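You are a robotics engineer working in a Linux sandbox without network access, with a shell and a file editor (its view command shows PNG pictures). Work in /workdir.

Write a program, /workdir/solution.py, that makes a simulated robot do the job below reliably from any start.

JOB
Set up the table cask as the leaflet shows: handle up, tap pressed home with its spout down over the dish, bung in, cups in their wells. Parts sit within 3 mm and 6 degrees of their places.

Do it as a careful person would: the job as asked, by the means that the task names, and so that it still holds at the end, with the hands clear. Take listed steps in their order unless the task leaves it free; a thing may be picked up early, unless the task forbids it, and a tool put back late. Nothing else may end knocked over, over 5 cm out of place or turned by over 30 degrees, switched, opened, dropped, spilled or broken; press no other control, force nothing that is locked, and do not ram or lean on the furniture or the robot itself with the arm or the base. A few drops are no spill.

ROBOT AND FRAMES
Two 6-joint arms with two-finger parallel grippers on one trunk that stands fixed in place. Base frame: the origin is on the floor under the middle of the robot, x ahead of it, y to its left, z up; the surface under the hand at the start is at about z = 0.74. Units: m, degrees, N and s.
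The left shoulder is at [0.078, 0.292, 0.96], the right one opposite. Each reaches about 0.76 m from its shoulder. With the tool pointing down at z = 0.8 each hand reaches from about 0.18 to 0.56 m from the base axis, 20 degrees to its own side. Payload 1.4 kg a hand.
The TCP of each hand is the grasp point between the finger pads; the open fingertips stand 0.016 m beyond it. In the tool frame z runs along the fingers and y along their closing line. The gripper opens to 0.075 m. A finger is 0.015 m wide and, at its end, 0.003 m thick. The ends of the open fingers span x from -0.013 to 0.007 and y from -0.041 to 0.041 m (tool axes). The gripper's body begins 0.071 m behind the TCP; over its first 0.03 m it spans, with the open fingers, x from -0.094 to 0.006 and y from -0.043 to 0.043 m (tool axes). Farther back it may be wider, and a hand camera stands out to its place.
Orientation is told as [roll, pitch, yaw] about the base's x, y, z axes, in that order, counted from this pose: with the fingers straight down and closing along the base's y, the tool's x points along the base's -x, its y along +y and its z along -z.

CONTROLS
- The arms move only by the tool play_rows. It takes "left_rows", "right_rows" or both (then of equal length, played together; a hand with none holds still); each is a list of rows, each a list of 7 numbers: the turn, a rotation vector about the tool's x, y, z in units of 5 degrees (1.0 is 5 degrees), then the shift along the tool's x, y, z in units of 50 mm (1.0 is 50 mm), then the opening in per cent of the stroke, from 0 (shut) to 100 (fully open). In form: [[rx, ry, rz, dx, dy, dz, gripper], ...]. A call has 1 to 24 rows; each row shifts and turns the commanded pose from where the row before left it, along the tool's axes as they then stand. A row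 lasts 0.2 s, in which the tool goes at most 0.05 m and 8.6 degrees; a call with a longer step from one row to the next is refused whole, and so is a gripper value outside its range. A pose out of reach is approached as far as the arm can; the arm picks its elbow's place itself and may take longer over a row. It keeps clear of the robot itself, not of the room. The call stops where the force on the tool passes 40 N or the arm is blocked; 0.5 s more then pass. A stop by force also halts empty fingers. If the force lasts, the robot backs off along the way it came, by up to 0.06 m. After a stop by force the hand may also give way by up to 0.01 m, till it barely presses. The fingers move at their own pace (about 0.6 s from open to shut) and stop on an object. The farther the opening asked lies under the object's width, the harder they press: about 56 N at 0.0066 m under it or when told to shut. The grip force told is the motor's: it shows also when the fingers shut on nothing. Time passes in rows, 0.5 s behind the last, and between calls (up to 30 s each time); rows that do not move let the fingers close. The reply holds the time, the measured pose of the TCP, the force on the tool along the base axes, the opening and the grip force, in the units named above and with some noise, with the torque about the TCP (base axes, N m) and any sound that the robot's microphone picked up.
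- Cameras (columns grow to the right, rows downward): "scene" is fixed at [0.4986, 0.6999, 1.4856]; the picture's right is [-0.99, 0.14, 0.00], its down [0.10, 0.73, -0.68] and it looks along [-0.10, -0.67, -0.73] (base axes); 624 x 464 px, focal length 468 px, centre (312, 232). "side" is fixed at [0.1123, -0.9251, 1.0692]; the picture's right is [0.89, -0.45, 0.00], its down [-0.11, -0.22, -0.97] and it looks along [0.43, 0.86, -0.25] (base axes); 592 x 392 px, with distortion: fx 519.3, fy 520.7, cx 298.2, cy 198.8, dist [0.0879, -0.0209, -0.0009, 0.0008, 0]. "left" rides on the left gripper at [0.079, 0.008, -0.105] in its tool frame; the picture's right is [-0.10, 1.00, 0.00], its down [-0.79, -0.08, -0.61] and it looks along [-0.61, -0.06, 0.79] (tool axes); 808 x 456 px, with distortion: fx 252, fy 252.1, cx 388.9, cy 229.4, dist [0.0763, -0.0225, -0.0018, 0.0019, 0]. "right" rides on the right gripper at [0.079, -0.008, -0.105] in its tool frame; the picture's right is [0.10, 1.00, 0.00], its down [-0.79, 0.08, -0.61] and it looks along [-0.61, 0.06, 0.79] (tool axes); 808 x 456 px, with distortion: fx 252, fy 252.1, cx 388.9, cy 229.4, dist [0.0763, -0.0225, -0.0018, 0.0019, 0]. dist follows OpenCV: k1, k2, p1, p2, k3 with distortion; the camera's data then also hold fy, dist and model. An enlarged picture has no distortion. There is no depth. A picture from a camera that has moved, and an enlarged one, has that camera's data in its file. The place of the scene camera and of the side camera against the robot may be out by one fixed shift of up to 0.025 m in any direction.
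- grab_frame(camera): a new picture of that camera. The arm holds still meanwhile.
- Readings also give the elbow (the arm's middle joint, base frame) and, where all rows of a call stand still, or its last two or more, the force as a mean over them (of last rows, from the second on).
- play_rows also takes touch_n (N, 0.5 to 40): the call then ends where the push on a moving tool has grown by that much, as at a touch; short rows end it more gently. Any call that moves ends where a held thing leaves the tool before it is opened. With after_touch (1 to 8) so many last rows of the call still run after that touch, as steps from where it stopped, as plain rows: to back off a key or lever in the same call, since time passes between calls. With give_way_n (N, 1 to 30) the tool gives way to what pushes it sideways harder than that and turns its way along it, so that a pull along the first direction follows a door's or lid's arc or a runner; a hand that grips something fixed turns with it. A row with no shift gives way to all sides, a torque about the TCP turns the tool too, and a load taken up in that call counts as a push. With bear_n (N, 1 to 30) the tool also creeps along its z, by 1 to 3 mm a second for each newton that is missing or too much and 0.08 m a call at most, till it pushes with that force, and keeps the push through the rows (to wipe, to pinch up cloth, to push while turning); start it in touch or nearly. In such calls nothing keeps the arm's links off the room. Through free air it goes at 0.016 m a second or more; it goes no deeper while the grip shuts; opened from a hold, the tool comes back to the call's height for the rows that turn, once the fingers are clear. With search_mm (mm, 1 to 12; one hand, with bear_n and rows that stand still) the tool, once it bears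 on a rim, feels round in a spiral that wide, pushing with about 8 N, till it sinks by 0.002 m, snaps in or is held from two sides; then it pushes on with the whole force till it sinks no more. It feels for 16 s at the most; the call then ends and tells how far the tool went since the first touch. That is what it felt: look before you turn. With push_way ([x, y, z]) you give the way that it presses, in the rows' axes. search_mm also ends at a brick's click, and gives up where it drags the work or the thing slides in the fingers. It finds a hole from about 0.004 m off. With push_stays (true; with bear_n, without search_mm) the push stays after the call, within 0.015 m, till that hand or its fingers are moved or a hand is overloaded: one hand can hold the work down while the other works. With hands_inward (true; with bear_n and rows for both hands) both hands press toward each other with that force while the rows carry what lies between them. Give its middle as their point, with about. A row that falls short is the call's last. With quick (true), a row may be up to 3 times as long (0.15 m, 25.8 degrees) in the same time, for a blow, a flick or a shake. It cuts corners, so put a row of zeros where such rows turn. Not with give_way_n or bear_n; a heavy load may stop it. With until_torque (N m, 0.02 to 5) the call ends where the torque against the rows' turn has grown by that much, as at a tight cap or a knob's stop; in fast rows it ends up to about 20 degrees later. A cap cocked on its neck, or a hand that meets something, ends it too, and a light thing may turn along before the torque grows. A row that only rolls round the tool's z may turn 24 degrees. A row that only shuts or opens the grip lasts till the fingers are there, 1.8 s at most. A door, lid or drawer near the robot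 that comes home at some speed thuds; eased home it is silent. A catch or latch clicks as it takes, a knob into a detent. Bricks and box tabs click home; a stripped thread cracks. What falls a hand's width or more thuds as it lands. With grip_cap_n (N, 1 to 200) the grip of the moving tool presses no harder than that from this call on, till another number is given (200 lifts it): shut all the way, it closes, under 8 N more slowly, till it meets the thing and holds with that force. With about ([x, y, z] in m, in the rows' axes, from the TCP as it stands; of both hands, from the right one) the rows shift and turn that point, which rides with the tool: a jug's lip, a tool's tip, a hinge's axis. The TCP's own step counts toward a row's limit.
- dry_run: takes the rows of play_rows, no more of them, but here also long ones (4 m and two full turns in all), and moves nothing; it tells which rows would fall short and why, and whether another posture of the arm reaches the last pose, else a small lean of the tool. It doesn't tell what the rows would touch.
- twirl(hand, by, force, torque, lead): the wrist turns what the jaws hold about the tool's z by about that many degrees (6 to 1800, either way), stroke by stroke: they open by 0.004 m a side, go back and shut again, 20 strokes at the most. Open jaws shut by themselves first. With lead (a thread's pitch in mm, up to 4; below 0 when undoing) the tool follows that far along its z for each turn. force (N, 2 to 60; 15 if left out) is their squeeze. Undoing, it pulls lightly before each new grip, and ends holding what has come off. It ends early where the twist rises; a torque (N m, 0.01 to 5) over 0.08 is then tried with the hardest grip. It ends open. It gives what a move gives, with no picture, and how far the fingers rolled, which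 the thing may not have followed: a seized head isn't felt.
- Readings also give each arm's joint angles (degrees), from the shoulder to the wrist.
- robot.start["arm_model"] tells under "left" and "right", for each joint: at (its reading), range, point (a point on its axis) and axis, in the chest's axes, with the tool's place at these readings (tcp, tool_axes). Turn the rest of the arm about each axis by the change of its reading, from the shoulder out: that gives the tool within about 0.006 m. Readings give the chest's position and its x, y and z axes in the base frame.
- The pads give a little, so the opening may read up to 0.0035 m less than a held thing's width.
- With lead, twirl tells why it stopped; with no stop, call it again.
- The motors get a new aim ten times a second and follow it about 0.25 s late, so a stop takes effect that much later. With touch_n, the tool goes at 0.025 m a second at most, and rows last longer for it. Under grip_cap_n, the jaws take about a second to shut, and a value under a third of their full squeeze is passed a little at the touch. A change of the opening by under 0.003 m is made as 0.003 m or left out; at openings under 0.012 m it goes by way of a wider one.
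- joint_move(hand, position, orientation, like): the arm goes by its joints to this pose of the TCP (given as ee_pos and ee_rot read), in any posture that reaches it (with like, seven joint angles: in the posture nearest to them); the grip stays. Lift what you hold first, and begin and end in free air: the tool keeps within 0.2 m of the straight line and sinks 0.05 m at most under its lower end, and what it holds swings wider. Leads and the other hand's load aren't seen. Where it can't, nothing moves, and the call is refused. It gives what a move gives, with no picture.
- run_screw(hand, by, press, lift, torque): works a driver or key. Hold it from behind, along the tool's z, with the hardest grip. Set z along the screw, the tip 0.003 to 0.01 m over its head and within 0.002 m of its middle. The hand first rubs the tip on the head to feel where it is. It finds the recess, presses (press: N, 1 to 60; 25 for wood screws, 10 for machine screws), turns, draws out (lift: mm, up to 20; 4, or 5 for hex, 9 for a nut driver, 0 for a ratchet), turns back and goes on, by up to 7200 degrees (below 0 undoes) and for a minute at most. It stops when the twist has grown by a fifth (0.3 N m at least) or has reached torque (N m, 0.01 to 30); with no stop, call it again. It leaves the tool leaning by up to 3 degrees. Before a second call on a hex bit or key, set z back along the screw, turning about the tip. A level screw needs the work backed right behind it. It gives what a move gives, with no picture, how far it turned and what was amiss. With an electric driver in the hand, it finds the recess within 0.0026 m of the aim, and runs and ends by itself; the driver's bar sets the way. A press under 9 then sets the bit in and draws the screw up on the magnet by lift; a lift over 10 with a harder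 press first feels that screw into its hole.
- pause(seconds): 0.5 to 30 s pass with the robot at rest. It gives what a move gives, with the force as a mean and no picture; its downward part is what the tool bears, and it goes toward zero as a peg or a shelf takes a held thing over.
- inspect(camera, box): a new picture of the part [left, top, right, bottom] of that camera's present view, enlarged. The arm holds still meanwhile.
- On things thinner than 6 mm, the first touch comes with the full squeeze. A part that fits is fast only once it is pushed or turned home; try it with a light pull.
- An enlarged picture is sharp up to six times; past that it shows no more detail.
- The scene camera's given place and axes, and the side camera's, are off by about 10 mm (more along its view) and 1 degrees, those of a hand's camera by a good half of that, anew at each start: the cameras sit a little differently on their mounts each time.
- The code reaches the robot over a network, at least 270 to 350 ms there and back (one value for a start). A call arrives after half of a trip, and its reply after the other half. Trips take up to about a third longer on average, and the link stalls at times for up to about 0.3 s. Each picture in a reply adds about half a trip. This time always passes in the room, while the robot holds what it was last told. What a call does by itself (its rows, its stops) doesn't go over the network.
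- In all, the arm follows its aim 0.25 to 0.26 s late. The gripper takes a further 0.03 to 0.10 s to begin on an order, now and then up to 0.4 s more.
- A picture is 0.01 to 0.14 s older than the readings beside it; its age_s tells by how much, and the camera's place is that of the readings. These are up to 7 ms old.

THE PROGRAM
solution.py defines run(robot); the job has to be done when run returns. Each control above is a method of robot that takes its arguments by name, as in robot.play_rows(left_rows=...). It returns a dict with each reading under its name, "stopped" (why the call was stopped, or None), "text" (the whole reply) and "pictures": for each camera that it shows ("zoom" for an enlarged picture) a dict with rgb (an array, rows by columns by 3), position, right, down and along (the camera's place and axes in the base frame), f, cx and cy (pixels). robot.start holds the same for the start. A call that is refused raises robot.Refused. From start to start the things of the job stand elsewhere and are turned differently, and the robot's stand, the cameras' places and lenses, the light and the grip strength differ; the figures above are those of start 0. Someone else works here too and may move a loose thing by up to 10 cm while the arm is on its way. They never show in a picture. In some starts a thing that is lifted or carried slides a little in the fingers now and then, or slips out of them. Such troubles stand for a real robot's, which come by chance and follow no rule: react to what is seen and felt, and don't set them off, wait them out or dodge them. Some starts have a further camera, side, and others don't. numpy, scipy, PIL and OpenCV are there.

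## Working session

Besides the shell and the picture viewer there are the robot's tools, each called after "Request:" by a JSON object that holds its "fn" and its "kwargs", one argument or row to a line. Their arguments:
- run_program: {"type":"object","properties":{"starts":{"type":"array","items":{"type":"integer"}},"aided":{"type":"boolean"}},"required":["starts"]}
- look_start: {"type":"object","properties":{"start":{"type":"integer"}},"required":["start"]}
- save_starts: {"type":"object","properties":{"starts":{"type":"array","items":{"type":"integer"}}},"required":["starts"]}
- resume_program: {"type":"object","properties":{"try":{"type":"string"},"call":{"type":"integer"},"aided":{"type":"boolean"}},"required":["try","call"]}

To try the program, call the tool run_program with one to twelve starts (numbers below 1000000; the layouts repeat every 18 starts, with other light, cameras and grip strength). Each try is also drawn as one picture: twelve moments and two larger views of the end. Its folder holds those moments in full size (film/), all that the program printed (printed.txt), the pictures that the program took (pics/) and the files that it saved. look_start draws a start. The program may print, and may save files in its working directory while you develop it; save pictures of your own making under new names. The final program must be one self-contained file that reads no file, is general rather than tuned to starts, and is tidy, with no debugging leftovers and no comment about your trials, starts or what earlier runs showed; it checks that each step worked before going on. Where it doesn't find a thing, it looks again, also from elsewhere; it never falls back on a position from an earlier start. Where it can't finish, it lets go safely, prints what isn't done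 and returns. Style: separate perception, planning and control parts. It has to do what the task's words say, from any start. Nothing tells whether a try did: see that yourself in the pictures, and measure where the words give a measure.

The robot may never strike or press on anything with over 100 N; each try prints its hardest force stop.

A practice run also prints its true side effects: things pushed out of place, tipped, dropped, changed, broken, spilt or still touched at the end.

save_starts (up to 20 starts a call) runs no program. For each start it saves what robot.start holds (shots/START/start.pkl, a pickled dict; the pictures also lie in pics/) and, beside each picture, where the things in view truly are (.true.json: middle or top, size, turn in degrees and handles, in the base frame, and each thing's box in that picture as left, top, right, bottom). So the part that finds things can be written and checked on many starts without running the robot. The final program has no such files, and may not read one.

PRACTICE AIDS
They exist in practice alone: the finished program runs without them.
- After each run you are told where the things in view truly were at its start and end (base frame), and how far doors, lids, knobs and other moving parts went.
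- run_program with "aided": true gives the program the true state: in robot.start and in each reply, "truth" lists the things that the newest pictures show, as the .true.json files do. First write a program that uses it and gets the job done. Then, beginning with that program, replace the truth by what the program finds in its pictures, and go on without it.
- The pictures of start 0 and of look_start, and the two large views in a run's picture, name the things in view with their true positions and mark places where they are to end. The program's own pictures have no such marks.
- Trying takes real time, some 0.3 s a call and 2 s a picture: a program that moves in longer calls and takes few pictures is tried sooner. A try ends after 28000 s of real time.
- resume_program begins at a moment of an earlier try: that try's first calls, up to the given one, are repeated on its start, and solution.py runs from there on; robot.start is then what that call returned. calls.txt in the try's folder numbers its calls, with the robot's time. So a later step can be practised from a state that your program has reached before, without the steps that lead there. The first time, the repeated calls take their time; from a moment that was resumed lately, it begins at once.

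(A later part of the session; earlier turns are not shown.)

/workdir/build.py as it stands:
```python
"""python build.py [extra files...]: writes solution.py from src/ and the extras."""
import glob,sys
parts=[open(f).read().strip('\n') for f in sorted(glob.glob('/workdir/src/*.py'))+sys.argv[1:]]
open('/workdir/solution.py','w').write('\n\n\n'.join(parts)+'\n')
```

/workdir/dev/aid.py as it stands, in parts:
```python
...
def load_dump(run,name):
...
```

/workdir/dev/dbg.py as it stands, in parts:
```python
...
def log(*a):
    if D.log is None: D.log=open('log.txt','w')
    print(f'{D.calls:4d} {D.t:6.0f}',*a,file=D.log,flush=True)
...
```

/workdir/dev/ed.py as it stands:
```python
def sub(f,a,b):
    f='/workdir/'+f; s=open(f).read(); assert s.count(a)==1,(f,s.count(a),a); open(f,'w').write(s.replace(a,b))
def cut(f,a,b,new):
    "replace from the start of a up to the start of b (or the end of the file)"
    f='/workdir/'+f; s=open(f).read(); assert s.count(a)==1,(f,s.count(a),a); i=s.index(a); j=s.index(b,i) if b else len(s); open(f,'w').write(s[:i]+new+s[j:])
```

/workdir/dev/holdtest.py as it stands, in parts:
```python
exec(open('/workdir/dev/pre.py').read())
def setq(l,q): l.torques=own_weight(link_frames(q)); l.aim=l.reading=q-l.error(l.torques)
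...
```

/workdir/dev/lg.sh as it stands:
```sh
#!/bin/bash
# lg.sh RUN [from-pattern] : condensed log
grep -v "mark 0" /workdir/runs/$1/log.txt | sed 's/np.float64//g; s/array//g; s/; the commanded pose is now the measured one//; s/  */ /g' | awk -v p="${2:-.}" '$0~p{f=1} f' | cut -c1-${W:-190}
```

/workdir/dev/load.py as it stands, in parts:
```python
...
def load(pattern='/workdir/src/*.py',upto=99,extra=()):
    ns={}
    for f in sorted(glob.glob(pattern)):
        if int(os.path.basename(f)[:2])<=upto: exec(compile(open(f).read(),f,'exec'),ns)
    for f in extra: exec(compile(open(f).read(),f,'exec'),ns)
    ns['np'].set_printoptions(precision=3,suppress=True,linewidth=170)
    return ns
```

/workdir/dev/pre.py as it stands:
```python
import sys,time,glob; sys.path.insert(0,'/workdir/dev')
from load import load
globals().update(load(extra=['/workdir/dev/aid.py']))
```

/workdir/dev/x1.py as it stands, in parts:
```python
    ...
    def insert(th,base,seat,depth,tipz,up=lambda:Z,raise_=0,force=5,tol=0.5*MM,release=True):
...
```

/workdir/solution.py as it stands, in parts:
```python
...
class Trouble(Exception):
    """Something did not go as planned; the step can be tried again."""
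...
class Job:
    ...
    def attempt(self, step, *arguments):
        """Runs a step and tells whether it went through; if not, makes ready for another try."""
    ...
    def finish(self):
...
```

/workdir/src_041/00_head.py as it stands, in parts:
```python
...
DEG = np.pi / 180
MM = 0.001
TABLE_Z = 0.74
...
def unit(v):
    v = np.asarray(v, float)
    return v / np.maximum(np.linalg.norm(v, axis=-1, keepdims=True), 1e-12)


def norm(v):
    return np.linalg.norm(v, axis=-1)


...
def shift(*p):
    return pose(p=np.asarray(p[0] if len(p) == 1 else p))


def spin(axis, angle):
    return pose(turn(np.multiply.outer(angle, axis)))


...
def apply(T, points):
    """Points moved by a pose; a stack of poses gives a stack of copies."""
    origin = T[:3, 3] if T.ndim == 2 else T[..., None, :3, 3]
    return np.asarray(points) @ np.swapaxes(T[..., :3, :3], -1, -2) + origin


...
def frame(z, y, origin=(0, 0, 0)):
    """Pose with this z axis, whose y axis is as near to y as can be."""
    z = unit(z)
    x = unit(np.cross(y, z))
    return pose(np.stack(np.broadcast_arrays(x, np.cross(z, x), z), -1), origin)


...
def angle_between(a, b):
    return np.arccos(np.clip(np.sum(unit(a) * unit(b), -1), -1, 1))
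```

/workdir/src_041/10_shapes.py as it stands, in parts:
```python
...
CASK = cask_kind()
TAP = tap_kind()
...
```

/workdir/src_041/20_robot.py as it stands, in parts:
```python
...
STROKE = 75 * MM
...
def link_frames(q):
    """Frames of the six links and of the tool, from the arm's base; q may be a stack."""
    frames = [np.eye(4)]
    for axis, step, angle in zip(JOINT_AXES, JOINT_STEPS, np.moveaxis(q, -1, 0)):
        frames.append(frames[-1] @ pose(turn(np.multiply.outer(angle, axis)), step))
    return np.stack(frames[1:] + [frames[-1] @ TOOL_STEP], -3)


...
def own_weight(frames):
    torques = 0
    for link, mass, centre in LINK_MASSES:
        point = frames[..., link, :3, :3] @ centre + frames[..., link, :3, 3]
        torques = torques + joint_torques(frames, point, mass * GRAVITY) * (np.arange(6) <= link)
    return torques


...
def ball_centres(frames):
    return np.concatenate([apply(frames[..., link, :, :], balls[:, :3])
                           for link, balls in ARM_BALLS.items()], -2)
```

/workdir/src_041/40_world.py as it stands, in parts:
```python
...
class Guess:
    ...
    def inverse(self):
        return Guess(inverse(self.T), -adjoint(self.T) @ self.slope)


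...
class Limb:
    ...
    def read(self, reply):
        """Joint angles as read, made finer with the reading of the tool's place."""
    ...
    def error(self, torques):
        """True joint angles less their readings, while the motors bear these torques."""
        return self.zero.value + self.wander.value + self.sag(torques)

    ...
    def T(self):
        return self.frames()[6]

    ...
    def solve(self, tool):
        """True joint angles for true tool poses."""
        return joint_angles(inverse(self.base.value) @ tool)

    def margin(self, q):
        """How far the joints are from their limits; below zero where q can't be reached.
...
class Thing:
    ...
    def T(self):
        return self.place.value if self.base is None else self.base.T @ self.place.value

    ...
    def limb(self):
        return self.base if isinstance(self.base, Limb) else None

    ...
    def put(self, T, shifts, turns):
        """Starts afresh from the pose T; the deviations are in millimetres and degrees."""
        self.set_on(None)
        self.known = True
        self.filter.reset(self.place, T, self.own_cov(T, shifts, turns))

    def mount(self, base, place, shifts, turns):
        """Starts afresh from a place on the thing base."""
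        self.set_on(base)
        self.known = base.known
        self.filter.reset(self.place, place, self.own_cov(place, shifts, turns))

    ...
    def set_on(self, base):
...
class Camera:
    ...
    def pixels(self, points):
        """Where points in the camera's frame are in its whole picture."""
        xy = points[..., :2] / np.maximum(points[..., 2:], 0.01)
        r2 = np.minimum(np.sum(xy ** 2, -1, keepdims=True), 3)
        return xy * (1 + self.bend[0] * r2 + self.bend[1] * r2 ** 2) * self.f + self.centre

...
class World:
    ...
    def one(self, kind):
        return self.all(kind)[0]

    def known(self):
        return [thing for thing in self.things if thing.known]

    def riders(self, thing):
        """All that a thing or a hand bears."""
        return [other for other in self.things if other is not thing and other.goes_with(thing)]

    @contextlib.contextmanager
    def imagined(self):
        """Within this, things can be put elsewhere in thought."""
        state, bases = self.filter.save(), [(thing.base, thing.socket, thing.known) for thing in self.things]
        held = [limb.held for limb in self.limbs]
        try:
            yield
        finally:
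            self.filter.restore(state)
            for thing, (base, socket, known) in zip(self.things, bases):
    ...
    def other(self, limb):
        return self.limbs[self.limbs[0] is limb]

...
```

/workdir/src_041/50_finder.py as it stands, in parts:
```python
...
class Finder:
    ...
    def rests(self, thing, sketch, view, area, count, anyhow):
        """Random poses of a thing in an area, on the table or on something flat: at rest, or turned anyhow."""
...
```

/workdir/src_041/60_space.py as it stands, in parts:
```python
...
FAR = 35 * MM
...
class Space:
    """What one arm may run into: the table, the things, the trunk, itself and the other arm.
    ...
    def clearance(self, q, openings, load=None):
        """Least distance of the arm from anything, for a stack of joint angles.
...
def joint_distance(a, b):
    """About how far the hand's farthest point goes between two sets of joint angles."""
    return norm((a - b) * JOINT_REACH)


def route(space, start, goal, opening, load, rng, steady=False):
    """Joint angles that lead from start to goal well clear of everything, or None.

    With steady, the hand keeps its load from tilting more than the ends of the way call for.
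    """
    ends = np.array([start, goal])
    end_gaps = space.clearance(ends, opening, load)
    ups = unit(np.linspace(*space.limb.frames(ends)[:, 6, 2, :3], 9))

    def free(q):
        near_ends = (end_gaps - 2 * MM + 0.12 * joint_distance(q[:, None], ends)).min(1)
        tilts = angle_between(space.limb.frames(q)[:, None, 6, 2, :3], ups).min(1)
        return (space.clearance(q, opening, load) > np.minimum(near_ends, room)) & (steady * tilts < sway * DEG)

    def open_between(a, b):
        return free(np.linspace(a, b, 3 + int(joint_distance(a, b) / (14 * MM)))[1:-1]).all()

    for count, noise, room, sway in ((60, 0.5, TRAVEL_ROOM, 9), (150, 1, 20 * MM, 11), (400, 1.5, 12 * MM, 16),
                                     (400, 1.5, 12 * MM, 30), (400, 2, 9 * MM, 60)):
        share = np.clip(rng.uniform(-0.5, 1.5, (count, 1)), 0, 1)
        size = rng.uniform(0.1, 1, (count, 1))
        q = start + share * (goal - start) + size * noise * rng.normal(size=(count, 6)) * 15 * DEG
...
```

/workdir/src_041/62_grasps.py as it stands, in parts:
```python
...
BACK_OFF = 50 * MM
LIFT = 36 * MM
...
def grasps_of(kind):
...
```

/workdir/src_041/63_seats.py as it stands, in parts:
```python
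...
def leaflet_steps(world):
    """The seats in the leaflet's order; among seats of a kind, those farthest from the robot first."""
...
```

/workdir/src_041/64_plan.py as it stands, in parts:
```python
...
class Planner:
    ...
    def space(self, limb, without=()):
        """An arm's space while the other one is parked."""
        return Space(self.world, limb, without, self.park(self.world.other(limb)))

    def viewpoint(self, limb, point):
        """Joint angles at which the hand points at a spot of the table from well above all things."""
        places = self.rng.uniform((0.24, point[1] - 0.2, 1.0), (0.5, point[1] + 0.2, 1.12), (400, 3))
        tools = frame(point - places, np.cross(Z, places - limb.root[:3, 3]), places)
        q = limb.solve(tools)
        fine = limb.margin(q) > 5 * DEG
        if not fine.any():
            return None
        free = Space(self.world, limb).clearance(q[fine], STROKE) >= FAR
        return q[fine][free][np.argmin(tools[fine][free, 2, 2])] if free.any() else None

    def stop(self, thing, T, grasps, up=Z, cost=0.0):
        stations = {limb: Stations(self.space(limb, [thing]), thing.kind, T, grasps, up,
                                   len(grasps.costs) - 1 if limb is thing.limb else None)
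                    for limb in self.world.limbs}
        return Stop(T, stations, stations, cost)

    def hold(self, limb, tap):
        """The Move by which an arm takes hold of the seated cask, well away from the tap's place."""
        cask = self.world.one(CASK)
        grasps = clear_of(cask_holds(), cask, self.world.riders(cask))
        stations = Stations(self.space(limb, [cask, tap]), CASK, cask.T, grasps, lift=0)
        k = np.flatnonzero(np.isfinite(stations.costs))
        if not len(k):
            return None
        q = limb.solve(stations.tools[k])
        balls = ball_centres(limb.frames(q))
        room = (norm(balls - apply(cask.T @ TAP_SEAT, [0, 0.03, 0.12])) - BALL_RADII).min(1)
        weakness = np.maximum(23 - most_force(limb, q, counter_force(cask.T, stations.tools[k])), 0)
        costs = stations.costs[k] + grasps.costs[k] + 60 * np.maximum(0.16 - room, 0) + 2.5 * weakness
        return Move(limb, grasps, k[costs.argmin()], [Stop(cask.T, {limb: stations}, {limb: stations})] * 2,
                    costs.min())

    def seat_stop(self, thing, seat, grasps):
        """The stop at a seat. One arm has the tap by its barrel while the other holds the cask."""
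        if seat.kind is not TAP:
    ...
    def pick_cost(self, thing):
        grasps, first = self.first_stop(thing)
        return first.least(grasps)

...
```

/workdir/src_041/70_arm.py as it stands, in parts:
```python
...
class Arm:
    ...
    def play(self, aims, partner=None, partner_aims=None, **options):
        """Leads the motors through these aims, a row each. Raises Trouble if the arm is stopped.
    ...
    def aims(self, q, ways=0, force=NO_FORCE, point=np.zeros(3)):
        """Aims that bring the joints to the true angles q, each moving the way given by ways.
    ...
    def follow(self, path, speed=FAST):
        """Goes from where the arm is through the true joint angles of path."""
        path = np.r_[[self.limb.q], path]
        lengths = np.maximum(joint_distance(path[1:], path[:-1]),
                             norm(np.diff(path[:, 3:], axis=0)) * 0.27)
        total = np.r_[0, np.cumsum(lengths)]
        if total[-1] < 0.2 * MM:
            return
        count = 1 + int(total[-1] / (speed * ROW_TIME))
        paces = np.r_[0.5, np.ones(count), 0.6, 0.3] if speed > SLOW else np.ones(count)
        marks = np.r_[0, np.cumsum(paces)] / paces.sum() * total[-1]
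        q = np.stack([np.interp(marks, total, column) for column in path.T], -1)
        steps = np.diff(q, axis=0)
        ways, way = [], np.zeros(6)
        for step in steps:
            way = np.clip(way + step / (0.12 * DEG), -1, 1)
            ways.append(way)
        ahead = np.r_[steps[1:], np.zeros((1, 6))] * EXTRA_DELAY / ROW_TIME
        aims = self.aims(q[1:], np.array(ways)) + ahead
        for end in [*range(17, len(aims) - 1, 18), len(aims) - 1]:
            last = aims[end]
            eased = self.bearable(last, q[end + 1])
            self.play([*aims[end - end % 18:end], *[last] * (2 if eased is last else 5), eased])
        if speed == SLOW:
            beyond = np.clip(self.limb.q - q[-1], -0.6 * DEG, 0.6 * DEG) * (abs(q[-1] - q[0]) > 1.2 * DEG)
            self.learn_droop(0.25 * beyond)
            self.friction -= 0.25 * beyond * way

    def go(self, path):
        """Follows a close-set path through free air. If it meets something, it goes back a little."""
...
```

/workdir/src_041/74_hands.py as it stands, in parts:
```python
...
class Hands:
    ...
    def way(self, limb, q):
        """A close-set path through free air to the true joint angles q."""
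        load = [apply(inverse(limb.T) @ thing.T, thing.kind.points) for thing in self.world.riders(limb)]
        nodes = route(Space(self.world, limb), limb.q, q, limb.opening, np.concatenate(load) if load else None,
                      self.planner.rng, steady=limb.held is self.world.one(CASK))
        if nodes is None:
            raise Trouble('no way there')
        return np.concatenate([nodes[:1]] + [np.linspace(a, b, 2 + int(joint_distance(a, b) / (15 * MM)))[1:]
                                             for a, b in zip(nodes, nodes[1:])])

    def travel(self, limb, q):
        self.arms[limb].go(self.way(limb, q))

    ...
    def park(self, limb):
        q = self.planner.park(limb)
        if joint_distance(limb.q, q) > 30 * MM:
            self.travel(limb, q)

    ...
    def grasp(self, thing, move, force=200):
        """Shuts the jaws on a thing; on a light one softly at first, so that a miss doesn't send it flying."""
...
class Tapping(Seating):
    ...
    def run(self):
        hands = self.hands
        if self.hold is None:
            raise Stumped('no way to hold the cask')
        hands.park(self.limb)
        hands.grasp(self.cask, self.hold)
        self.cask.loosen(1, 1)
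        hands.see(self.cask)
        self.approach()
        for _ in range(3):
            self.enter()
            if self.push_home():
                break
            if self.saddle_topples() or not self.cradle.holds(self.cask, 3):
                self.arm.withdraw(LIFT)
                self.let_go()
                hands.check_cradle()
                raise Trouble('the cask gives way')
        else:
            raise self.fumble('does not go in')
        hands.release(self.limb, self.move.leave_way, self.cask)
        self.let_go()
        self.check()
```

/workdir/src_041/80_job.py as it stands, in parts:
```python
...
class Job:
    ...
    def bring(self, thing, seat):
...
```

```bash
cd /workdir; cat > /tmp/e.py <<'E'
import sys; sys.path.insert(0,'/workdir/dev')
from ed import *
cut('src/64_plan.py','    def viewpoint(self','    def stop(self','''    def viewpoint(self, limb, point):
        """Joint angles at which the hand points at a spot of the table from well above all things.

        For a spot too near the robot for that, it points a little past it.
        """
        for nearest, lowest, sway in ((0.24, 1.0, 0), (0.15, 0.96, 1)):
            places = self.rng.uniform((nearest, point[1] - 0.2, lowest), (0.5, point[1] + 0.2, 1.12), (800, 3))
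            rolls, leans = sway * self.rng.uniform(-1, 1, (2, len(places))) * [[180 * DEG], [25 * DEG]]
            tools = (frame(point - places, np.cross(Z, places - limb.root[:3, 3]), places)
                     @ spin(Z, rolls) @ spin(X, leans))
            q = limb.solve(tools)
            fine = np.flatnonzero(limb.margin(q) > 5 * DEG)
            free = fine[Space(self.world, limb).clearance(q[fine], STROKE) >= FAR] if len(fine) else fine
            if len(free):
                return q[free[np.argmin(tools[free, 2, 2])]]
        return None

    def stand_by(self, limb, hold):
        """Joint angles at which an arm keeps its load low over the table, out of the way of the Move hold."""
        places = self.rng.uniform((0.3, -0.45, 0.85), (0.5, 0.45, 0.98), (1500, 3))
        outward = unit((places - limb.root[:3, 3]) * [1, 1, 0])
        leans = self.rng.uniform(0, 1, (len(places), 1))
        q = limb.solve(frame(leans * outward - Z, np.cross(Z, outward), places))
        q = q[limb.margin(q) > 10 * DEG]
        held_at = hold.limb.solve(hold.goal @ hold.grasp)
        q = q[Space(self.world, limb, other_q=held_at).clearance(q, STROKE, self.world.load(limb)) >= FAR]
        if not len(q):
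            return self.park(limb)
        frames = limb.frames(q)
        others = np.r_[ball_centres(hold.limb.frames(held_at)), [self.world.one(CASK).middle]]
        room = norm(ball_centres(frames)[:, :, None] - others).min((1, 2))
        x, y, z = frames[:, 6, :3, 3].T
        return q[np.argmin(z - 3 * np.minimum(room, 0.26) + 0.5 * np.hypot(x - 0.42, y))]

''')
sub('src/40_world.py','''    @contextlib.contextmanager
    def imagined''','''    def load(self, limb):
        """The points, in the tool's frame, of all that a hand carries; None for an empty hand."""
        points = [apply(inverse(limb.T) @ thing.T, thing.kind.points) for thing in self.riders(limb)]
        return np.concatenate(points) if points else None

    @contextlib.contextmanager
    def imagined''')
sub('src/74_hands.py','''        load = [apply(inverse(limb.T) @ thing.T, thing.kind.points) for thing in self.world.riders(limb)]
        nodes = route(Space(self.world, limb), limb.q, q, limb.opening, np.concatenate(load) if load else None,
                      self.planner.rng, steady=limb.held is self.world.one(CASK))
''','''        nodes = route(Space(self.world, limb), limb.q, q, limb.opening, self.world.load(limb), self.planner.rng,
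                      steady=limb.held is self.world.one(CASK))
''')
sub('src/74_hands.py','''        hands.park(self.limb)
        hands.grasp(self.cask''','''        hands.travel(self.limb, hands.planner.stand_by(self.limb, self.hold))
        hands.grasp(self.cask''')
sub('src/60_space.py','''    With steady, the hand keeps its load from tilting more than the ends of the way call for.
    """
    ends = np.array([start, goal])
    end_gaps = space.clearance(ends, opening, load)
    ups = unit(np.linspace(*space.limb.frames(ends)[:, 6, 2, :3], 9))

    def free(q):
        near_ends = (end_gaps - 2 * MM + 0.12 * joint_distance(q[:, None], ends)).min(1)
        tilts = angle_between(space.limb.frames(q)[:, None, 6, 2, :3], ups).min(1)
        return (space.clearance(q, opening, load) > np.minimum(near_ends, room)) & (steady * tilts < sway * DEG)
''','''    A load is kept away from the table's edges and, with steady, from tilting more than the ends of the
    way call for.
    """
    ends = np.array([start, goal])
    end_gaps = space.clearance(ends, opening, load)
    end_tools = space.limb.frames(ends)[:, 6]
    ups = unit(np.linspace(*end_tools[:, 2, :3], 9))

    def free(q):
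        tools = space.limb.frames(q)[:, 6]
        near_ends = (end_gaps - 2 * MM + 0.12 * joint_distance(q[:, None], ends)).min(1)
        tilts = angle_between(tools[:, None, 2, :3], ups).min(1)
        inland = load is None or outlying(tools) < outlying(end_tools).max() + sway * 2 * MM
        return ((space.clearance(q, opening, load) > np.minimum(near_ends, room))
                & (steady * tilts < sway * DEG) & inland)
''')
sub('src/60_space.py','''def route(space''','''def outlying(tools):
    """How far the tool is outside the table's inner part, from which a dropped thing won't reach the floor."""
    return np.maximum(np.maximum(0.3 - tools[..., 0, 3], abs(tools[..., 1, 3]) - 0.48), 0)


def route(space''')
sub('src/70_arm.py','''            self.play([*aims[end - end % 18:end], *[last] * (2 if eased is last else 5), eased])
''','''            try:
                self.play([*aims[end - end % 18:end], *[last] * (2 if eased is last else 5), eased])
            except Blocked:
                sags_under_load = eased is not last and abs(self.limb.q - q[end + 1]).max() < 4 * DEG
                if not sags_under_load:
                    raise
''')
E
python /tmp/e.py; sed -n 370,385p src/40_world.py; python build.py dev/dbg.py; cat dev/load.py; cat dev/holdtest.py; cat dev/aid.py
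```

```text
    def known(self):
        return [thing for thing in self.things if thing.known]

    def riders(self, thing):
        """All that a thing or a hand bears."""
        return [other for other in self.things if other is not thing and other.goes_with(thing)]

    def load(self, limb):
        """The points, in the tool's frame, of all that a hand carries; None for an empty hand."""
        points = [apply(inverse(limb.T) @ thing.T, thing.kind.points) for thing in self.riders(limb)]
        return np.concatenate(points) if points else None

    @contextlib.contextmanager
    def imagined(self):
        """Within this, things can be put elsewhere in thought."""
        state, bases = self.filter.save(), [(thing.base, thing.socket, thing.known) for thing in self.things]
import glob,sys,pickle,json,os
def load(pattern='/workdir/src/*.py',upto=99,extra=()):
    ns={}
    for f in sorted(glob.glob(pattern)):
        if int(os.path.basename(f)[:2])<=upto: exec(compile(open(f).read(),f,'exec'),ns)
    for f in extra: exec(compile(open(f).read(),f,'exec'),ns)
    ns['np'].set_printoptions(precision=3,suppress=True,linewidth=170)
    return ns
exec(open('/workdir/dev/pre.py').read())
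def setq(l,q): l.torques=own_weight(link_frames(q)); l.aim=l.reading=q-l.error(l.torques)
def report(w,P,seats):
    out=''
    with w.imagined():
        for th,s in zip([*w.all(SADDLE),w.one(DISH),w.one(CASK)],seats): th.mount(s.base,s.place,1,1)
        tap=w.one(TAP); g=grasps_of(TAP); st=P.seat_stop(tap,seats[4],g)
        for l in w.limbs:
            h=P.hold(l,tap); o=w.other(l)
            if h is None: out+=f' {l.name[0]}:none'; continue
            tool=h.goal@h.grasp; most=most_force(l,l.solve(tool),counter_force(w.one(CASK).T,tool))
            out+=f' {l.name[0]}: most {most:.0f} c{h.cost:.1f} seat {(st.bring[o].costs+g.costs).min():.1f}'
    return out
for run in sys.argv[1:]:
    name=glob.glob(f'/workdir/runs/{run}/w*s.pkl')[0].split('/')[-1][:-4]
    w,d=load_dump(run,name); P=Planner(w); TW=Towing(w,P); seats=leaflet_steps(w)
    for l in w.limbs: setq(l,P.park(l))
    base=w.one(PLINTH); t=time.time(); out=f'{int(run.split("start")[1])%18:2d} {run[4:]} {base.T[:2,3].round(2)} {yaw_of(base.T)/DEG:.0f}'+report(w,P,seats)
    tasks=TW.plinth_tasks(seats,seats); r=TW.plan(base,base.T,tasks)
    if r:
        h,m=r; T=m.goal@inverse(h.T)@base.T; out+=f' | tow {((T[:2,3]-base.T[:2,3])/MM).round()} {yaw_of(inverse(base.T)@T)/DEG:.0f}'; base.put(T,1,1); out+=report(w,P,seats)
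    print(out,f'{time.time()-t:.0f}s',flush=True)
NAMES={'cask plinth':PLINTH,'cask saddle':SADDLE,'table cask':CASK,'wooden bung':BUNG,'drip dish':DISH,'tasting cup':CUP,'brass tap':TAP,'tap block':BLOCK,'saddle rack':RACK}
np.set_printoptions(precision=3,suppress=True,linewidth=170)
def truth_poses(t):
    k=NAMES[t['name']]; c=np.array(t['centre']); T=shift(c[0],c[1],TABLE_Z)@spin(Z,t['yaw']*DEG)
    if k is SADDLE: return [shift(0,0,0.017)@T]
    if k is CASK: return [T@shift(0,-0.019,0)]
    if k is BUNG and t['tilt']>135: return [T@BUNG.rests[1]]
    if k is BUNG and t['tilt']>45 or k is TAP:
        return [shift(c[0],c[1],TABLE_Z)@spin(Z,a*DEG)@shift(-apply(r,k.middle)*[1,1,0])@r for a in range(0,360,15) for r in (k.rests[:2] if k is TAP else k.rests[2:])]
    return [T]
LEAF={0:(.814,-.176,0),1:(.807,.056,-2),2:(0.799,-0.075,0),3:(.801,-.045,4),4:(.81,.12,0),5:(.804,-.151,3),6:(.805,.262,-1),7:(.80,.093,-3),8:(.809,-.04,0),9:(.805,.109,-3),10:(.812,.105,-1),11:(.796,.133,-1),12:(.766,.236,0),13:(.781,-.026,6),14:(.80,.08,0),15:(.784,.065,-6),16:(.814,.151,-1),17:(.786,.097,-1)}
def aid_world(world,truth,choose=None,n=None):
    used=set()
    for t in truth:
        if t['name'] not in NAMES: continue
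        k=NAMES[t['name']]; thing=[x for x in world.all(k) if x not in used][0]; used.add(thing)
        G=truth_poses(t); thing.put(G[0] if len(G)==1 else choose(thing,G,t),(1,1,0.3),(0.2,0.2,1))
    if not world.one(RACK).known:
        a,b=[s.T for s in world.all(SADDLE)]; T=a.copy(); T[:3,3]=(a[:3,3]+b[:3,3])/2; T[2,3]=TABLE_Z; world.one(RACK).put(T,(1,1,.3),(.2,.2,1))
    for s in world.all(SADDLE): s.set_on(world.one(RACK))
    x,y,a=LEAF[n or 0]; world.one(LEAFLET).put(shift(x,y,TABLE_Z)@spin(Z,a*DEG)@shift(-0.095,0,0),5,1)
def load_start(n):
    import pickle,json,glob
    st=pickle.load(open(f'/workdir/shots/{n}/start.pkl','rb')); truth={}
    for f in glob.glob(f'/workdir/shots/{n}/pics/*.true.json'):
        for t in json.load(open(f))['things']: truth[(t['name'],tuple(t['centre']))]=t
    return st,list(truth.values())
_aid=aid_world
def aid_world(world,truth,choose=None,n=None):
    _aid(world,truth,choose,n); t=world.one(TAP)
    if t.known: t.put(shift(0,0,TABLE_Z+9*MM-t.T[2,3])@t.T,1,1)

def load_dump(run,name):
    import pickle,re
    n=int(re.search(r'start(\d+)',run).group(1)); st=pickle.load(open(f'/workdir/shots/{n%18}/start.pkl','rb')); d=pickle.load(open(f'/workdir/runs/{run}/{name}.pkl','rb'))
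    if 'start' in d: st={**d['start'],'pictures':{k:{**p,'rgb':np.zeros(p['rgb'],np.uint8)} for k,p in d['start']['pictures'].items()}}
    st=dict(st); pics=dict(st['pictures'])
    side=len(d['f'][1])>27
    if side: pics['side']=pics.get('side',pics['scene'])
    else: pics.pop('side',None)
    st['pictures']=pics; w=World(st); w.filter.restore(d['f'])
    for t,(b,k) in zip(w.things,d['things']):
        t.known=k; t.base=None if b is None else (w.limbs if b[0]=='L' else w.things)[b[1]]
        if t.limb: t.limb.held=t
    for t,v in zip(w.things,d.get('sockets',[(None,False)]*14)): t.socket,t.tumbled=v
    for l,v in zip(w.limbs,d['limbs']): l.aim,l.reading,l.torques,l.opening=v
    return w,d

def pic_of(run,call):
    import glob,json
    from PIL import Image
    ins=[int(c.split()[0]) for c in open(f'/workdir/runs/{run}/calls.txt') if c.split()[-1]=='inspect']
    js=sorted(glob.glob(f'/workdir/runs/{run}/pics/*_zoom.json'),key=lambda f:int(f.split('/')[-1].split('_')[0]))
    f=js[ins.index(call)]; j=json.load(open(f)); j['rgb']=np.array(Image.open(f[:-4]+'png').convert('RGB')); return Picture(j)
def overlay(w,camera,picture,out):
    from PIL import Image
    im=np.ascontiguousarray(picture.rgb.copy()); scr=w.screens(camera); C=inverse(camera.T)
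    for th in w.known():
        o=Outline(th.kind.mesh,C@th.T,picture,scr(th),300)
        if len(o)==0: continue
        off,st=edge_peaks(picture,o,3); good=(st*np.exp(-0.5*off**2)).max(1)>0.15
        for u,g in zip(o.pixels,good): cv2.circle(im,tuple(np.round(u*16).astype(int)),12,(0,255,0) if g else (255,0,255),-1,cv2.LINE_AA,4)
    Image.fromarray(im).save(out)
def near_what(w,l,q=None,limit=12):
    q=l.q if q is None else q; fr=l.frames(q); out=[]
    for th in w.known():
        if th.goes_with(l): continue
        g=body_gap(th.kind.solids,th.T)
        for link,balls in ARM_BALLS.items():
            if link>1:
                c=apply(inverse(th.T)@fr[link],balls[:,:3]); dd=np.min([s.distance(c) for s in th.kind.solids],0)-balls[:,3]
                if dd.min()<limit*MM: out.append((th.kind.name,link,round(dd.min()/MM,1),(balls[dd.argmin()]/MM).round().tolist()))
        x=min(g(fr[6][None]@shift(s*l.opening/2*Y),p)[0] for s,p in FINGER_POINTS.items())
        if x<limit*MM: out.append((th.kind.name,'finger',round(x/MM,1)))
    for link,balls in ARM_BALLS.items():
        dd=apply(fr[link],balls[:,:3])[:,2]-balls[:,3]-TABLE_Z
        if dd.min()<limit*MM: out.append(('table',link,round(dd.min()/MM,1),(balls[dd.argmin()]/MM).round().tolist()))
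        if link>1:
            dd=np.min([s.distance(apply(fr[link],balls[:,:3])) for s in TRUNK.solids],0)-balls[:,3]
            if dd.min()<limit*MM: out.append(('trunk',link,round(dd.min()/MM,1),(balls[dd.argmin()]/MM).round().tolist()))
    return out
```

```bash
cd /workdir; cat > dev/waittest.py <<'E'
exec(open('/workdir/dev/pre.py').read())
import re
def setq(l,q): l.torques=own_weight(link_frames(q)); l.aim=l.reading=q-l.error(l.torques)
for run in sys.argv[1:]:
    c=int(next(l for l in open(f'/workdir/runs/{run}/log.txt') if 'FILL tap' in l).split()[0])
    w,d=load_dump(run,f'w{c:04d}'); P=Planner(w); seats=leaflet_steps(w); tap=w.one(TAP); g=grasps_of(TAP)
    for l in w.limbs: setq(l,P.park(l))
    st=P.seat_stop(tap,seats[4],g)
    l=min(st.bring,key=lambda l:(st.bring[l].costs+g.costs).min()); k=(st.bring[l].costs+g.costs).argmin(); o=w.other(l)
    h=P.hold(o,tap); tap.mount(l,inverse(g.tools[k]),1,1); l.held=tap; l.opening=g.widths[k]
    t=time.time(); q=P.stand_by(l,h); t=time.time()-t; setq(l,q); p=l.T[:3,3]
    o.opening=h.opening
    def way(l,goal):
        t=time.time(); n=route(Space(w,l),l.q,goal,l.opening,w.load(l),P.rng)
        if n is None: return 'NONE'
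        path=np.concatenate([np.linspace(a,b,10) for a,b in zip(n,n[1:])]); T=l.frames(path)[:,6]
        return f'{len(n)} nodes out {outlying(T).max()/MM:.0f} zmax {T[:,2,3].max():.2f} {time.time()-t:.0f}s'
    a=way(o,o.solve(shift(h.take_way*BACK_OFF)@h.goal@h.grasp)); setq(o,o.solve(h.goal@h.grasp)); o.opening=h.width
    b=way(l,l.solve(shift(seats[4].up*LIFT)@st.bring[l].tools[k]))
    print(run[4:],l.name,p.round(2),(q/DEG).round(),f'{t:.1f}s | helper',a,'| tap',b,flush=True)
E
export OMP_NUM_THREADS=1; python dev/waittest.py $(ls runs | grep 042_ | head -6) & python dev/waittest.py $(ls runs | grep 042_ | tail -6); wait
cat > /tmp/a.py <<'E'
exec(open('/workdir/dev/pre.py').read())
w,d=load_dump('042_start103','w0856')
P=Planner(w); seats=leaflet_steps(w)
for spot in [(0.174,0.405),(0.2,0.5),(0.18,0.0),(0.17,-0.6),(0.18,0.29),(0.22,0.15),(0.5,0.2)]:
    for l in w.limbs:
        q=P.viewpoint(l,np.r_[spot,TABLE_Z]); print(spot,l.name,None if q is None else (l.frames(q)[6][:3,3].round(2),l.frames(q)[6][:3,2].round(2),w.hand_cameras[l].pixels(apply(l.T@inverse(l.frames(q)[6]),np.r_[spot,TABLE_Z][None]))))
tap=w.one(TAP)
for x,y,a in [(0.174,0.404,-121),(0.174,0.404,59),(0.2,0.29,0),(0.2,0.55,0)]:
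    r=TAP.rests[0]; tap.set_on(None); tap.put(shift(x,y,TABLE_Z)@spin(Z,a*DEG)@shift(-apply(r,TAP.middle)*[1,1,0])@r,1,1); tap.known=True
    print(x,y,a,P.pick_cost(tap))
E
python /tmp/a.py
```

```text
(0.174, 0.405) left (array([0.15, 0.41, 0.99]), array([ 0.03, -0.  , -1.  ]), array([[440.301, 406.473]]))
(0.174, 0.405) right (array([0.21, 0.21, 0.99]), array([-0.03,  0.62, -0.78]), array([[652.171, 220.676]]))
(0.2, 0.5) left (array([0.19, 0.48, 1.  ]), array([ 0.08,  0.1 , -0.99]), array([[439.801, 410.645]]))
(0.2, 0.5) right None
(0.18, 0.0) left (array([0.24, 0.16, 1.01]), array([-0.2 , -0.5 , -0.85]), array([[441.357, 431.343]]))
(0.18, 0.0) right (array([ 0.24, -0.1 ,  1.  ]), array([-0.22,  0.35, -0.91]), array([[634.11 , 213.981]]))
(0.17, -0.6) left None
(0.17, -0.6) right (array([ 0.25, -0.51,  1.  ]), array([-0.28, -0.32, -0.91]), array([[635.801, 213.791]]))
(0.18, 0.29) left (array([0.17, 0.28, 0.96]), array([ 0.01,  0.06, -1.  ]), array([[435.364, 399.804]]))
(0.18, 0.29) right (array([0.27, 0.09, 1.03]), array([-0.25,  0.55, -0.8 ]), array([[670.203, 209.821]]))
(0.22, 0.15) left (array([0.17, 0.11, 0.99]), array([ 0.09, -0.08, -0.99]), array([[414.062, 414.983]]))
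(0.22, 0.15) right (array([0.26, 0.05, 1.01]), array([-0.12,  0.35, -0.93]), array([[638.73 , 213.448]]))
(0.5, 0.2) left (array([0.46, 0.23, 1.01]), array([ 0.16, -0.1 , -0.98]), array([[437.265, 416.138]]))
(0.5, 0.2) right (array([0.39, 0.07, 1.02]), array([ 0.32,  0.4 , -0.86]), array([[656.251, 211.441]]))
0.174 0.404 -121 2.7641036029209105
0.174 0.404 59 inf
0.2 0.29 0 5.513975746983735
0.2 0.55 0 2.6924603590979013Traceback (most recent call last):
  File "/workdir/dev/waittest.py", line 10, in <module>
    h=P.hold(o,tap); tap.mount(l,inverse(g.tools[k]),1,1); l.held=tap; l.opening=g.widths[k]
                     ~~~~~~~~~^^^^^^^^^^^^^^^^^^^^^^^^^^^
  File "/workdir/src/40_world.py", line 281, in mount
    self.known = base.known
                 ^^^^^^^^^^
AttributeError: 'Limb' object has no attribute 'known'
Traceback (most recent call last):
  File "/workdir/dev/waittest.py", line 10, in <module>
    h=P.hold(o,tap); tap.mount(l,inverse(g.tools[k]),1,1); l.held=tap; l.opening=g.widths[k]
                     ~~~~~~~~~^^^^^^^^^^^^^^^^^^^^^^^^^^^
  File "/workdir/src/40_world.py", line 281, in mount
    self.known = base.known
                 ^^^^^^^^^^
AttributeError: 'Limb' object has no attribute 'known'
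```

```bash
cd /workdir; sed -i 's/tap.mount(l,inverse(g.tools\[k\]),1,1); l.held=tap;/tap.set_on(None); tap.put(l.T@inverse(g.tools[k]),1,1); tap.set_on(l);/' dev/waittest.py; export OMP_NUM_THREADS=1; python dev/waittest.py $(ls runs | grep 042_ | head -6) & python dev/waittest.py $(ls runs | grep 042_ | tail -6); wait; sed -n 326,346p src/40_world.py
```

```text
start94 right [ 0.4  -0.14  0.87] [ 24.   8. 134.  -5.  -1.  -1.] 0.1s | helper 5 nodes out 159 zmax 1.08 0s | tap 4 nodes out 0 zmax 0.95 0s
start100 left [0.38 0.35 0.85] [ 12.  -8. 146.   8.   2.   2.] 0.1s | helper 5 nodes out 188 zmax 1.08 0s | tap 3 nodes out 0 zmax 0.93 0s
start95 left [0.37 0.05 0.86] [-38.  12. 131.  -4.   1.  -0.] 0.1s | helper 4 nodes out 203 zmax 1.09 0s | tap 3 nodes out 0 zmax 0.88 0s
start101 left [0.3  0.42 0.85] [ 23.   6. 131.  28.  -1.  -3.] 0.2s | helper 5 nodes out 175 zmax 1.08 0s | tap 3 nodes out 0 zmax 0.92 0s
start96 right [ 0.36 -0.07  0.85] [ 35.  12. 133.  -9.  -2.  -2.] 0.1s | helper 4 nodes out 191 zmax 1.09 0s | tap 3 nodes out 0 zmax 0.88 0s
start102 right [ 0.4  -0.14  0.87] [ 27.   2. 139.  -5.   1.   2.] 0.1s | helper 5 nodes out 186 zmax 1.09 0s | tap 4 nodes out 0 zmax 0.94 0s
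start97 left [0.38 0.35 0.85] [ 11.  -1. 142.   5.   1.   1.] 0.2s | helper 5 nodes out 182 zmax 1.08 0s | tap 4 nodes out 0 zmax 0.93 0s
start103 left [0.32 0.16 0.89] [-30. -15. 144.  17.  -0.  -1.] 0.1s | helper 5 nodes out 182 zmax 1.10 0s | tap 4 nodes out 0 zmax 0.89 1s
start98 left [0.36 0.17 0.88] [-23.  -4. 139.   3.   1.   1.] 0.1s | helper 5 nodes out 192 zmax 1.10 0s | tap 5 nodes out 0 zmax 0.90 1s
start104 right [ 0.46 -0.19  0.86] [ 15.  19. 118.   7.  -1.  -1.] 0.2s | helper 4 nodes out 189 zmax 1.06 0s | tap 4 nodes out 0 zmax 0.92 0s
start99 right [ 0.35 -0.13  0.88] [ 30.  -8. 143.   3.  -1.  -0.] 0.1s | helper 3 nodes out 182 zmax 1.06 0s | tap 3 nodes out 0 zmax 0.95 0s
start105 left [0.36 0.24 0.85] [-10.   4. 136.  10.   1.   1.] 0.1s | helper 5 nodes out 180 zmax 1.09 0s | tap 3 nodes out 0 zmax 0.92 0s
    def T(self):
        return self.mount.value if self.limb is None else self.limb.T @ self.mount.value

    def pixels(self, points):
        """Where points in the camera's frame are in its whole picture."""
        xy = points[..., :2] / np.maximum(points[..., 2:], 0.01)
        r2 = np.minimum(np.sum(xy ** 2, -1, keepdims=True), 3)
        return xy * (1 + self.bend[0] * r2 + self.bend[1] * r2 ** 2) * self.f + self.centre

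    def holds(self, points):
        pixels = self.pixels(points)
        return np.all((pixels > 0) & (pixels < self.size), -1) & (points[..., 2] > 0.03)

    def box_around(self, points):
        """The least sharp box of the picture's own shape around points in the camera's frame."""
        pixels = np.clip(self.pixels(points), 0, self.size)
        low, high = pixels.min(0), pixels.max(0)
        size = np.floor(self.size * np.clip(((high - low) / self.size).max(), 1 / 6, 1))
        corner = np.floor(np.clip((low + high - size) / 2, 0, self.size - size))
        return [int(v) for v in (*corner, *(corner + size))]
```

```bash
cd /workdir; cat dev/resume.py; sed -n 1,200p dev/dbg.py | grep -n "def dump" -A14; grep -n "wrap(" dev/dbg.py | cut -c1-70 | tr '\n' ' '
```

```text
"""python dev/resume.py RUN:DUMP... [extra.py]: builds solution.py to go on from those dumps (chosen by robot time)."""
import sys,pickle,base64,zlib,subprocess
states={}
for a in [a for a in sys.argv[1:] if ':' in a]:
    run,name=a.split(':'); d=pickle.load(open(f'/workdir/runs/{run}/{name}.pkl','rb'))
    t=[float(l.split()[1]) for l in open(f'/workdir/runs/{run}/calls.txt') if l.split()[0]==str(d['calls'])][0]
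    states[t]=base64.b64encode(zlib.compress(pickle.dumps(d))).decode(); print('resume',run,'call',d['calls'],'t',t)
open('/tmp/state.py','w').write('STATE=%r\n'%states)
subprocess.run(['python','/workdir/build.py','/workdir/dev/dbg.py','/tmp/state.py']+[a for a in sys.argv[1:] if ':' not in a])
23:def dump(tag=''):
24-    import pickle
25-    w=D.job.world; ix=lambda b:None if b is None else ('L',w.limbs.index(b)) if isinstance(b,Limb) else ('T',w.things.index(b))
26-    pickle.dump(dict(f=w.filter.save(),things=[(ix(t.base),t.known) for t in w.things],limbs=[(l.aim,l.reading,l.torques,l.opening) for l in w.limbs],homes={w.things.index(k):v for k,v in D.job.homes.items()},
27-        start=D.start,sockets=[(t.socket,t.tumbled) for t in w.things],arms=[(a.droop,a.friction,a.grip,a.gripped,a.exit) for a in D.job.hands.arms.values()],calls=D.calls),open(f'w{D.calls:04d}{tag}.pkl','wb'))
28-LAST={}
29-def check_truth(truth):
30-    for t in truth:
31-        if t['name'] in NAMES and 'centre' in t:
32-            c=np.array(t['centre']); best=None
33-            for x in D.job.world.all(NAMES[t['name']]):
34-                p=apply(x.T,x.kind.points)
35-                for m in (x.middle,(p.min(0)+p.max(0))/2):
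36-                    if best is None or norm(c-m)<norm(best[1]): best=x,c-m
37-            x,d=best
11:def wrap(cls,name): 53:@wrap(Eyes,'track') 60:@wrap(Finder,'identify') 63:@wrap(Job,'survey') 73:@wrap(Job,'fetch') 75:@wrap(Hands,'put_down') 77:@wrap(Arm,'follow') 81:@wrap(Hands,'grasp') 85:@wrap(Arm,'settle') 89:@wrap(Arm,'jaws') 93:@wrap(Eyes,'find_handle') 95:@wrap(Eyes,'find_in_hand') 97:@wrap(Tapping,'push_home') 101:@wrap(Job,'recover') 103:@wrap(Job,'fill') 108:@wrap(Planner,'next_move') 112:@wrap(Hands,'pick') 114:@wrap(Hands,'tow') 117:@wrap(Arm,'rock') 119:@wrap(Arm,'line_up') 125:@wrap(Seating,'look_after_push') 155:@wrap(Tapping,'let_go') 160:@wrap(Hands,'check_cradle') 163:@wrap(Hands,'roll') 
```

```bash
cd /workdir; sed -n 128,154p dev/dbg.py; python dev/resume.py 042_start103:w0439t; python -c "
ns={}
exec(open('solution.py').read(),ns); print('loads', list(ns['STATE']))"
```

```text
    if s.seat.kind is TAP: x=f" cask {tw(pl.T@CASK_SEAT,s.seat.base.T)} sad {[round(float(np.arcsin((inverse(pl.T)@t.T)[1,2])/DEG),1) for t in w.all(SADDLE)]}"
    log('    pushed',tw(s.seat.base.T@s.place,s.thing.T),x)
def slim(st):
    st={k:v for k,v in st.items() if k!='text'}; st['pictures']={k:{**p,'rgb':p['rgb'].shape} for k,p in st['pictures'].items()}; return st
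def fat(st):
    st=dict(st); st['pictures']={k:{**p,'rgb':np.zeros(p['rgb'],np.uint8)} for k,p in st['pictures'].items()}; return st
def restore(j,d):
    w=j.world; w.filter.restore(d['f'])
    for t,(b,k) in zip(w.things,d['things']):
        t.known=k; t.base=None if b is None else (w.limbs if b[0]=='L' else w.things)[b[1]]
        if t.limb: t.limb.held=t
    for t,v in zip(w.things,d.get('sockets',[(None,False)]*14)): t.socket,t.tumbled=v
    for l,v in zip(w.limbs,d['limbs']): l.aim,l.reading,l.torques,l.opening=v
    for a in j.hands.arms.values(): a.grip=0 if a.limb.held else 100*a.limb.opening/STROKE; a.gripped=a.limb.opening
    for a,v in zip(j.hands.arms.values(),d.get('arms',[])): a.droop,a.friction,a.grip,a.gripped,a.exit=v
    j.homes={w.things[k]:v for k,v in d['homes'].items()}; j.seats=leaflet_steps(w); D.calls=d['calls']
STATE=None
def experiment(j): j.finish()
def run(robot):
    p=Proxy(robot)
    if STATE:
        import pickle,base64,zlib
        d=pickle.loads(zlib.decompress(base64.b64decode(STATE[min(STATE,key=lambda t:abs(t-robot.start['t']))]))); D.start=d['start']; p.start=fat(D.start); D.job=j=Job(p); restore(j,d)
    else: D.start=slim(robot.start); D.job=j=Job(p)
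    try: experiment(j) if STATE else j.run()
    finally:
        say('errors',' '.join(f"{s.kind.name[:3]} {min(s.errors(t) for t in j.world.all(s.kind))[0]/MM:.1f}/{min(s.errors(t) for t in j.world.all(s.kind))[1]/DEG:.1f}" for s in j.seats),f'troubles {getattr(D,"troubles",0)} t {D.t:.0f} real {time.time()-D.t0:.0f}')
resume 042_start103 call 439 t 971.8
loads [971.8]
```

```bash
cd /workdir; cat > /tmp/x.py <<'E'
def experiment(j):
    j.attempt(j.recover,Trouble('resumed')); j.finish()
E
python dev/resume.py 042_start103:w0439t /tmp/x.py; python -c "
ns={}
exec(open('solution.py').read(),ns); print('loads', list(ns['STATE']))"
```

```text
resume 042_start103 call 439 t 971.8
loads [971.8]
```

Request:
{"fn": "resume_program", "kwargs": {
  "try": "042_start103",
  "call": 439,
  "aided": true
}}

```text
start 103: the program ran to its end; ended at 1667 s after 297 calls; force stops 0; side effects: none; picture: runs/043_start103/film.png
truly, at the start (base frame, m): cask plinth middle [0.503, 0.014, 0.752], turned -94.0 degrees; cask saddle middle [0.545, 0.23, 0.789], turned -90.0 degrees; cask saddle middle [0.605, 0.23, 0.789], turned -90.0 degrees; table cask middle [0.486, -0.217, 0.816], turned 95.0 degrees; wooden bung middle [0.301, 0.183, 0.754], turned -6.0 degrees; drip dish middle [0.532, 0.389, 0.751], turned -158.0 degrees; tasting cup middle [0.358, -0.349, 0.763], turned -92.0 degrees; tasting cup middle [0.452, -0.359, 0.763], turned 91.0 degrees; tasting cup middle [0.517, -0.383, 0.763], turned 2.0 degrees; tasting cup middle [0.312, -0.133, 0.763], turned -166.0 degrees; brass tap middle [0.302, -0.005, 0.749], turned -85.0 degrees; tap block middle [0.45, 0.23, 0.75], turned -90.0 degrees; saddle rack middle [0.575, 0.23, 0.748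], turned -90.0 degrees
truly, at the end (base frame, m): cask plinth middle [0.493, 0.009, 0.752], turned -103.0 degrees; cask saddle middle [0.568, -0.009, 0.796], turned 76.0 degrees; cask saddle middle [0.486, 0.011, 0.796], turned -103.0 degrees; table cask middle [0.52, 0.003, 0.883], turned -104.0 degrees; wooden bung middle [0.563, -0.008, 0.93], turned -72.0 degrees; drip dish middle [0.421, 0.027, 0.764], turned 160.0 degrees; tasting cup middle [0.476, 0.114, 0.776], turned -37.0 degrees; tasting cup middle [0.519, -0.098, 0.776], turned 167.0 degrees; tasting cup middle [0.431, -0.077, 0.776], turned 30.0 degrees; tasting cup middle [0.564, 0.094, 0.776], turned -157.0 degrees; brass tap middle [0.174, 0.404, 0.749], turned -121.0 degrees
truly, parts that move: sixth red game bead slides from 0 (shut) to 228 (open) mm: 0 at the start, 0 to 0 on the way, 0 at the end
Not in place: tap
736 errors sad 0.4/0.6 sad 0.5/0.1 dis 0.5/0.1 cas 0.7/0.6 tap 368.0/81.3 bun 0.2/0.1 cup 0.3/0.2 cup 0.3/0.2 cup 0.4/0.2 cup 0.2/0.1 troubles 5 t 1667 real 1844
```

```bash
cd /workdir; W=220 dev/lg.sh 043_start103 | grep -v settle | head -40; cat runs/043_start103/printed.txt | head
```

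```text
 439 0 TROUBLE resumed @ []
 448 979 identify scene tap [0.174 0.405] -> None
 449 979 identify scene tap [0.17 0.432] -> None
 450 979 identify side tap [0.501 0.163] -> None
 451 979 identify side tap [0.482 0.099] -> None
 452 979 identify side tap [0.507 0.148] -> None
 453 979 identify side tap [0.236 0.576] -> None
 454 979 identify side tap [0.563 0.277] -> None
 455 979 identify left tap [0.356 0.62 ] -> None
 456 979 identify left tap [0.735 0.387] -> None
 457 979 identify left tap [0.639 0.619] -> None
 458 979 identify left tap [0.333 0.621] -> None
 459 979 identify right tap [0.531 0.254] -> None
 460 979 identify right tap [ 0.546 -0.173] -> None
 461 979 identify right tap [0.543 0.17 ] -> None
 462 979 identify right tap [0.602 0.095] -> None
 463 979 identify right tap [ 0.438 -0.173] -> None
 467 1023 identify left tap [0.529 0.224] -> None
 468 1023 identify left tap [0.537 0.203] -> None
 469 1023 identify left tap [0.64 0.218] -> None
 470 1023 identify left tap [0.525 0.239] -> None
 476 1044 identify left tap [0.179 0.404] -> ('tap', ([0.176, 0.403, 0.747]), -121, ([1. , 0.2, 0. ]))
 477 1054 FETCH tap [0.176 0.403 0.747]
 477 1054 fetched [0.176 0.403 0.747]
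 477 1054 FETCH tap [0.176 0.403 0.747]
 477 1054 fetched [0.176 0.403 0.747]
 477 1054 FETCH tap [0.176 0.403 0.747]
 477 1054 fetched [0.176 0.403 0.747]
 477 1054 FETCH tap [0.176 0.403 0.747]
 477 1054 fetched [0.176 0.403 0.747]
 477 1054 FETCH tap [0.176 0.403 0.747]
 477 1054 fetched [0.176 0.403 0.747]
 477 1054 FILL tap [0.448 0.017 0.844]
 477 1054 plan None 5s
 477 1054 TROUBLE no way to bring the tap @ ['attempt', 'fill', 'bring']
 477 1054 FILL tap [0.448 0.017 0.844]
 477 1054 plan None 4s
 477 1054 TROUBLE no way to bring the tap @ ['attempt', 'fill', 'bring']
 477 1054 FILL tap [0.448 0.017 0.844]
 477 1054 plan None 3s
Not in place: tap
736 errors sad 0.4/0.6 sad 0.5/0.1 dis 0.5/0.1 cas 0.7/0.6 tap 368.0/81.3 bun 0.2/0.1 cup 0.3/0.2 cup 0.3/0.2 cup 0.4/0.2 cup 0.2/0.1 troubles 5 t 1667 real 1844
```

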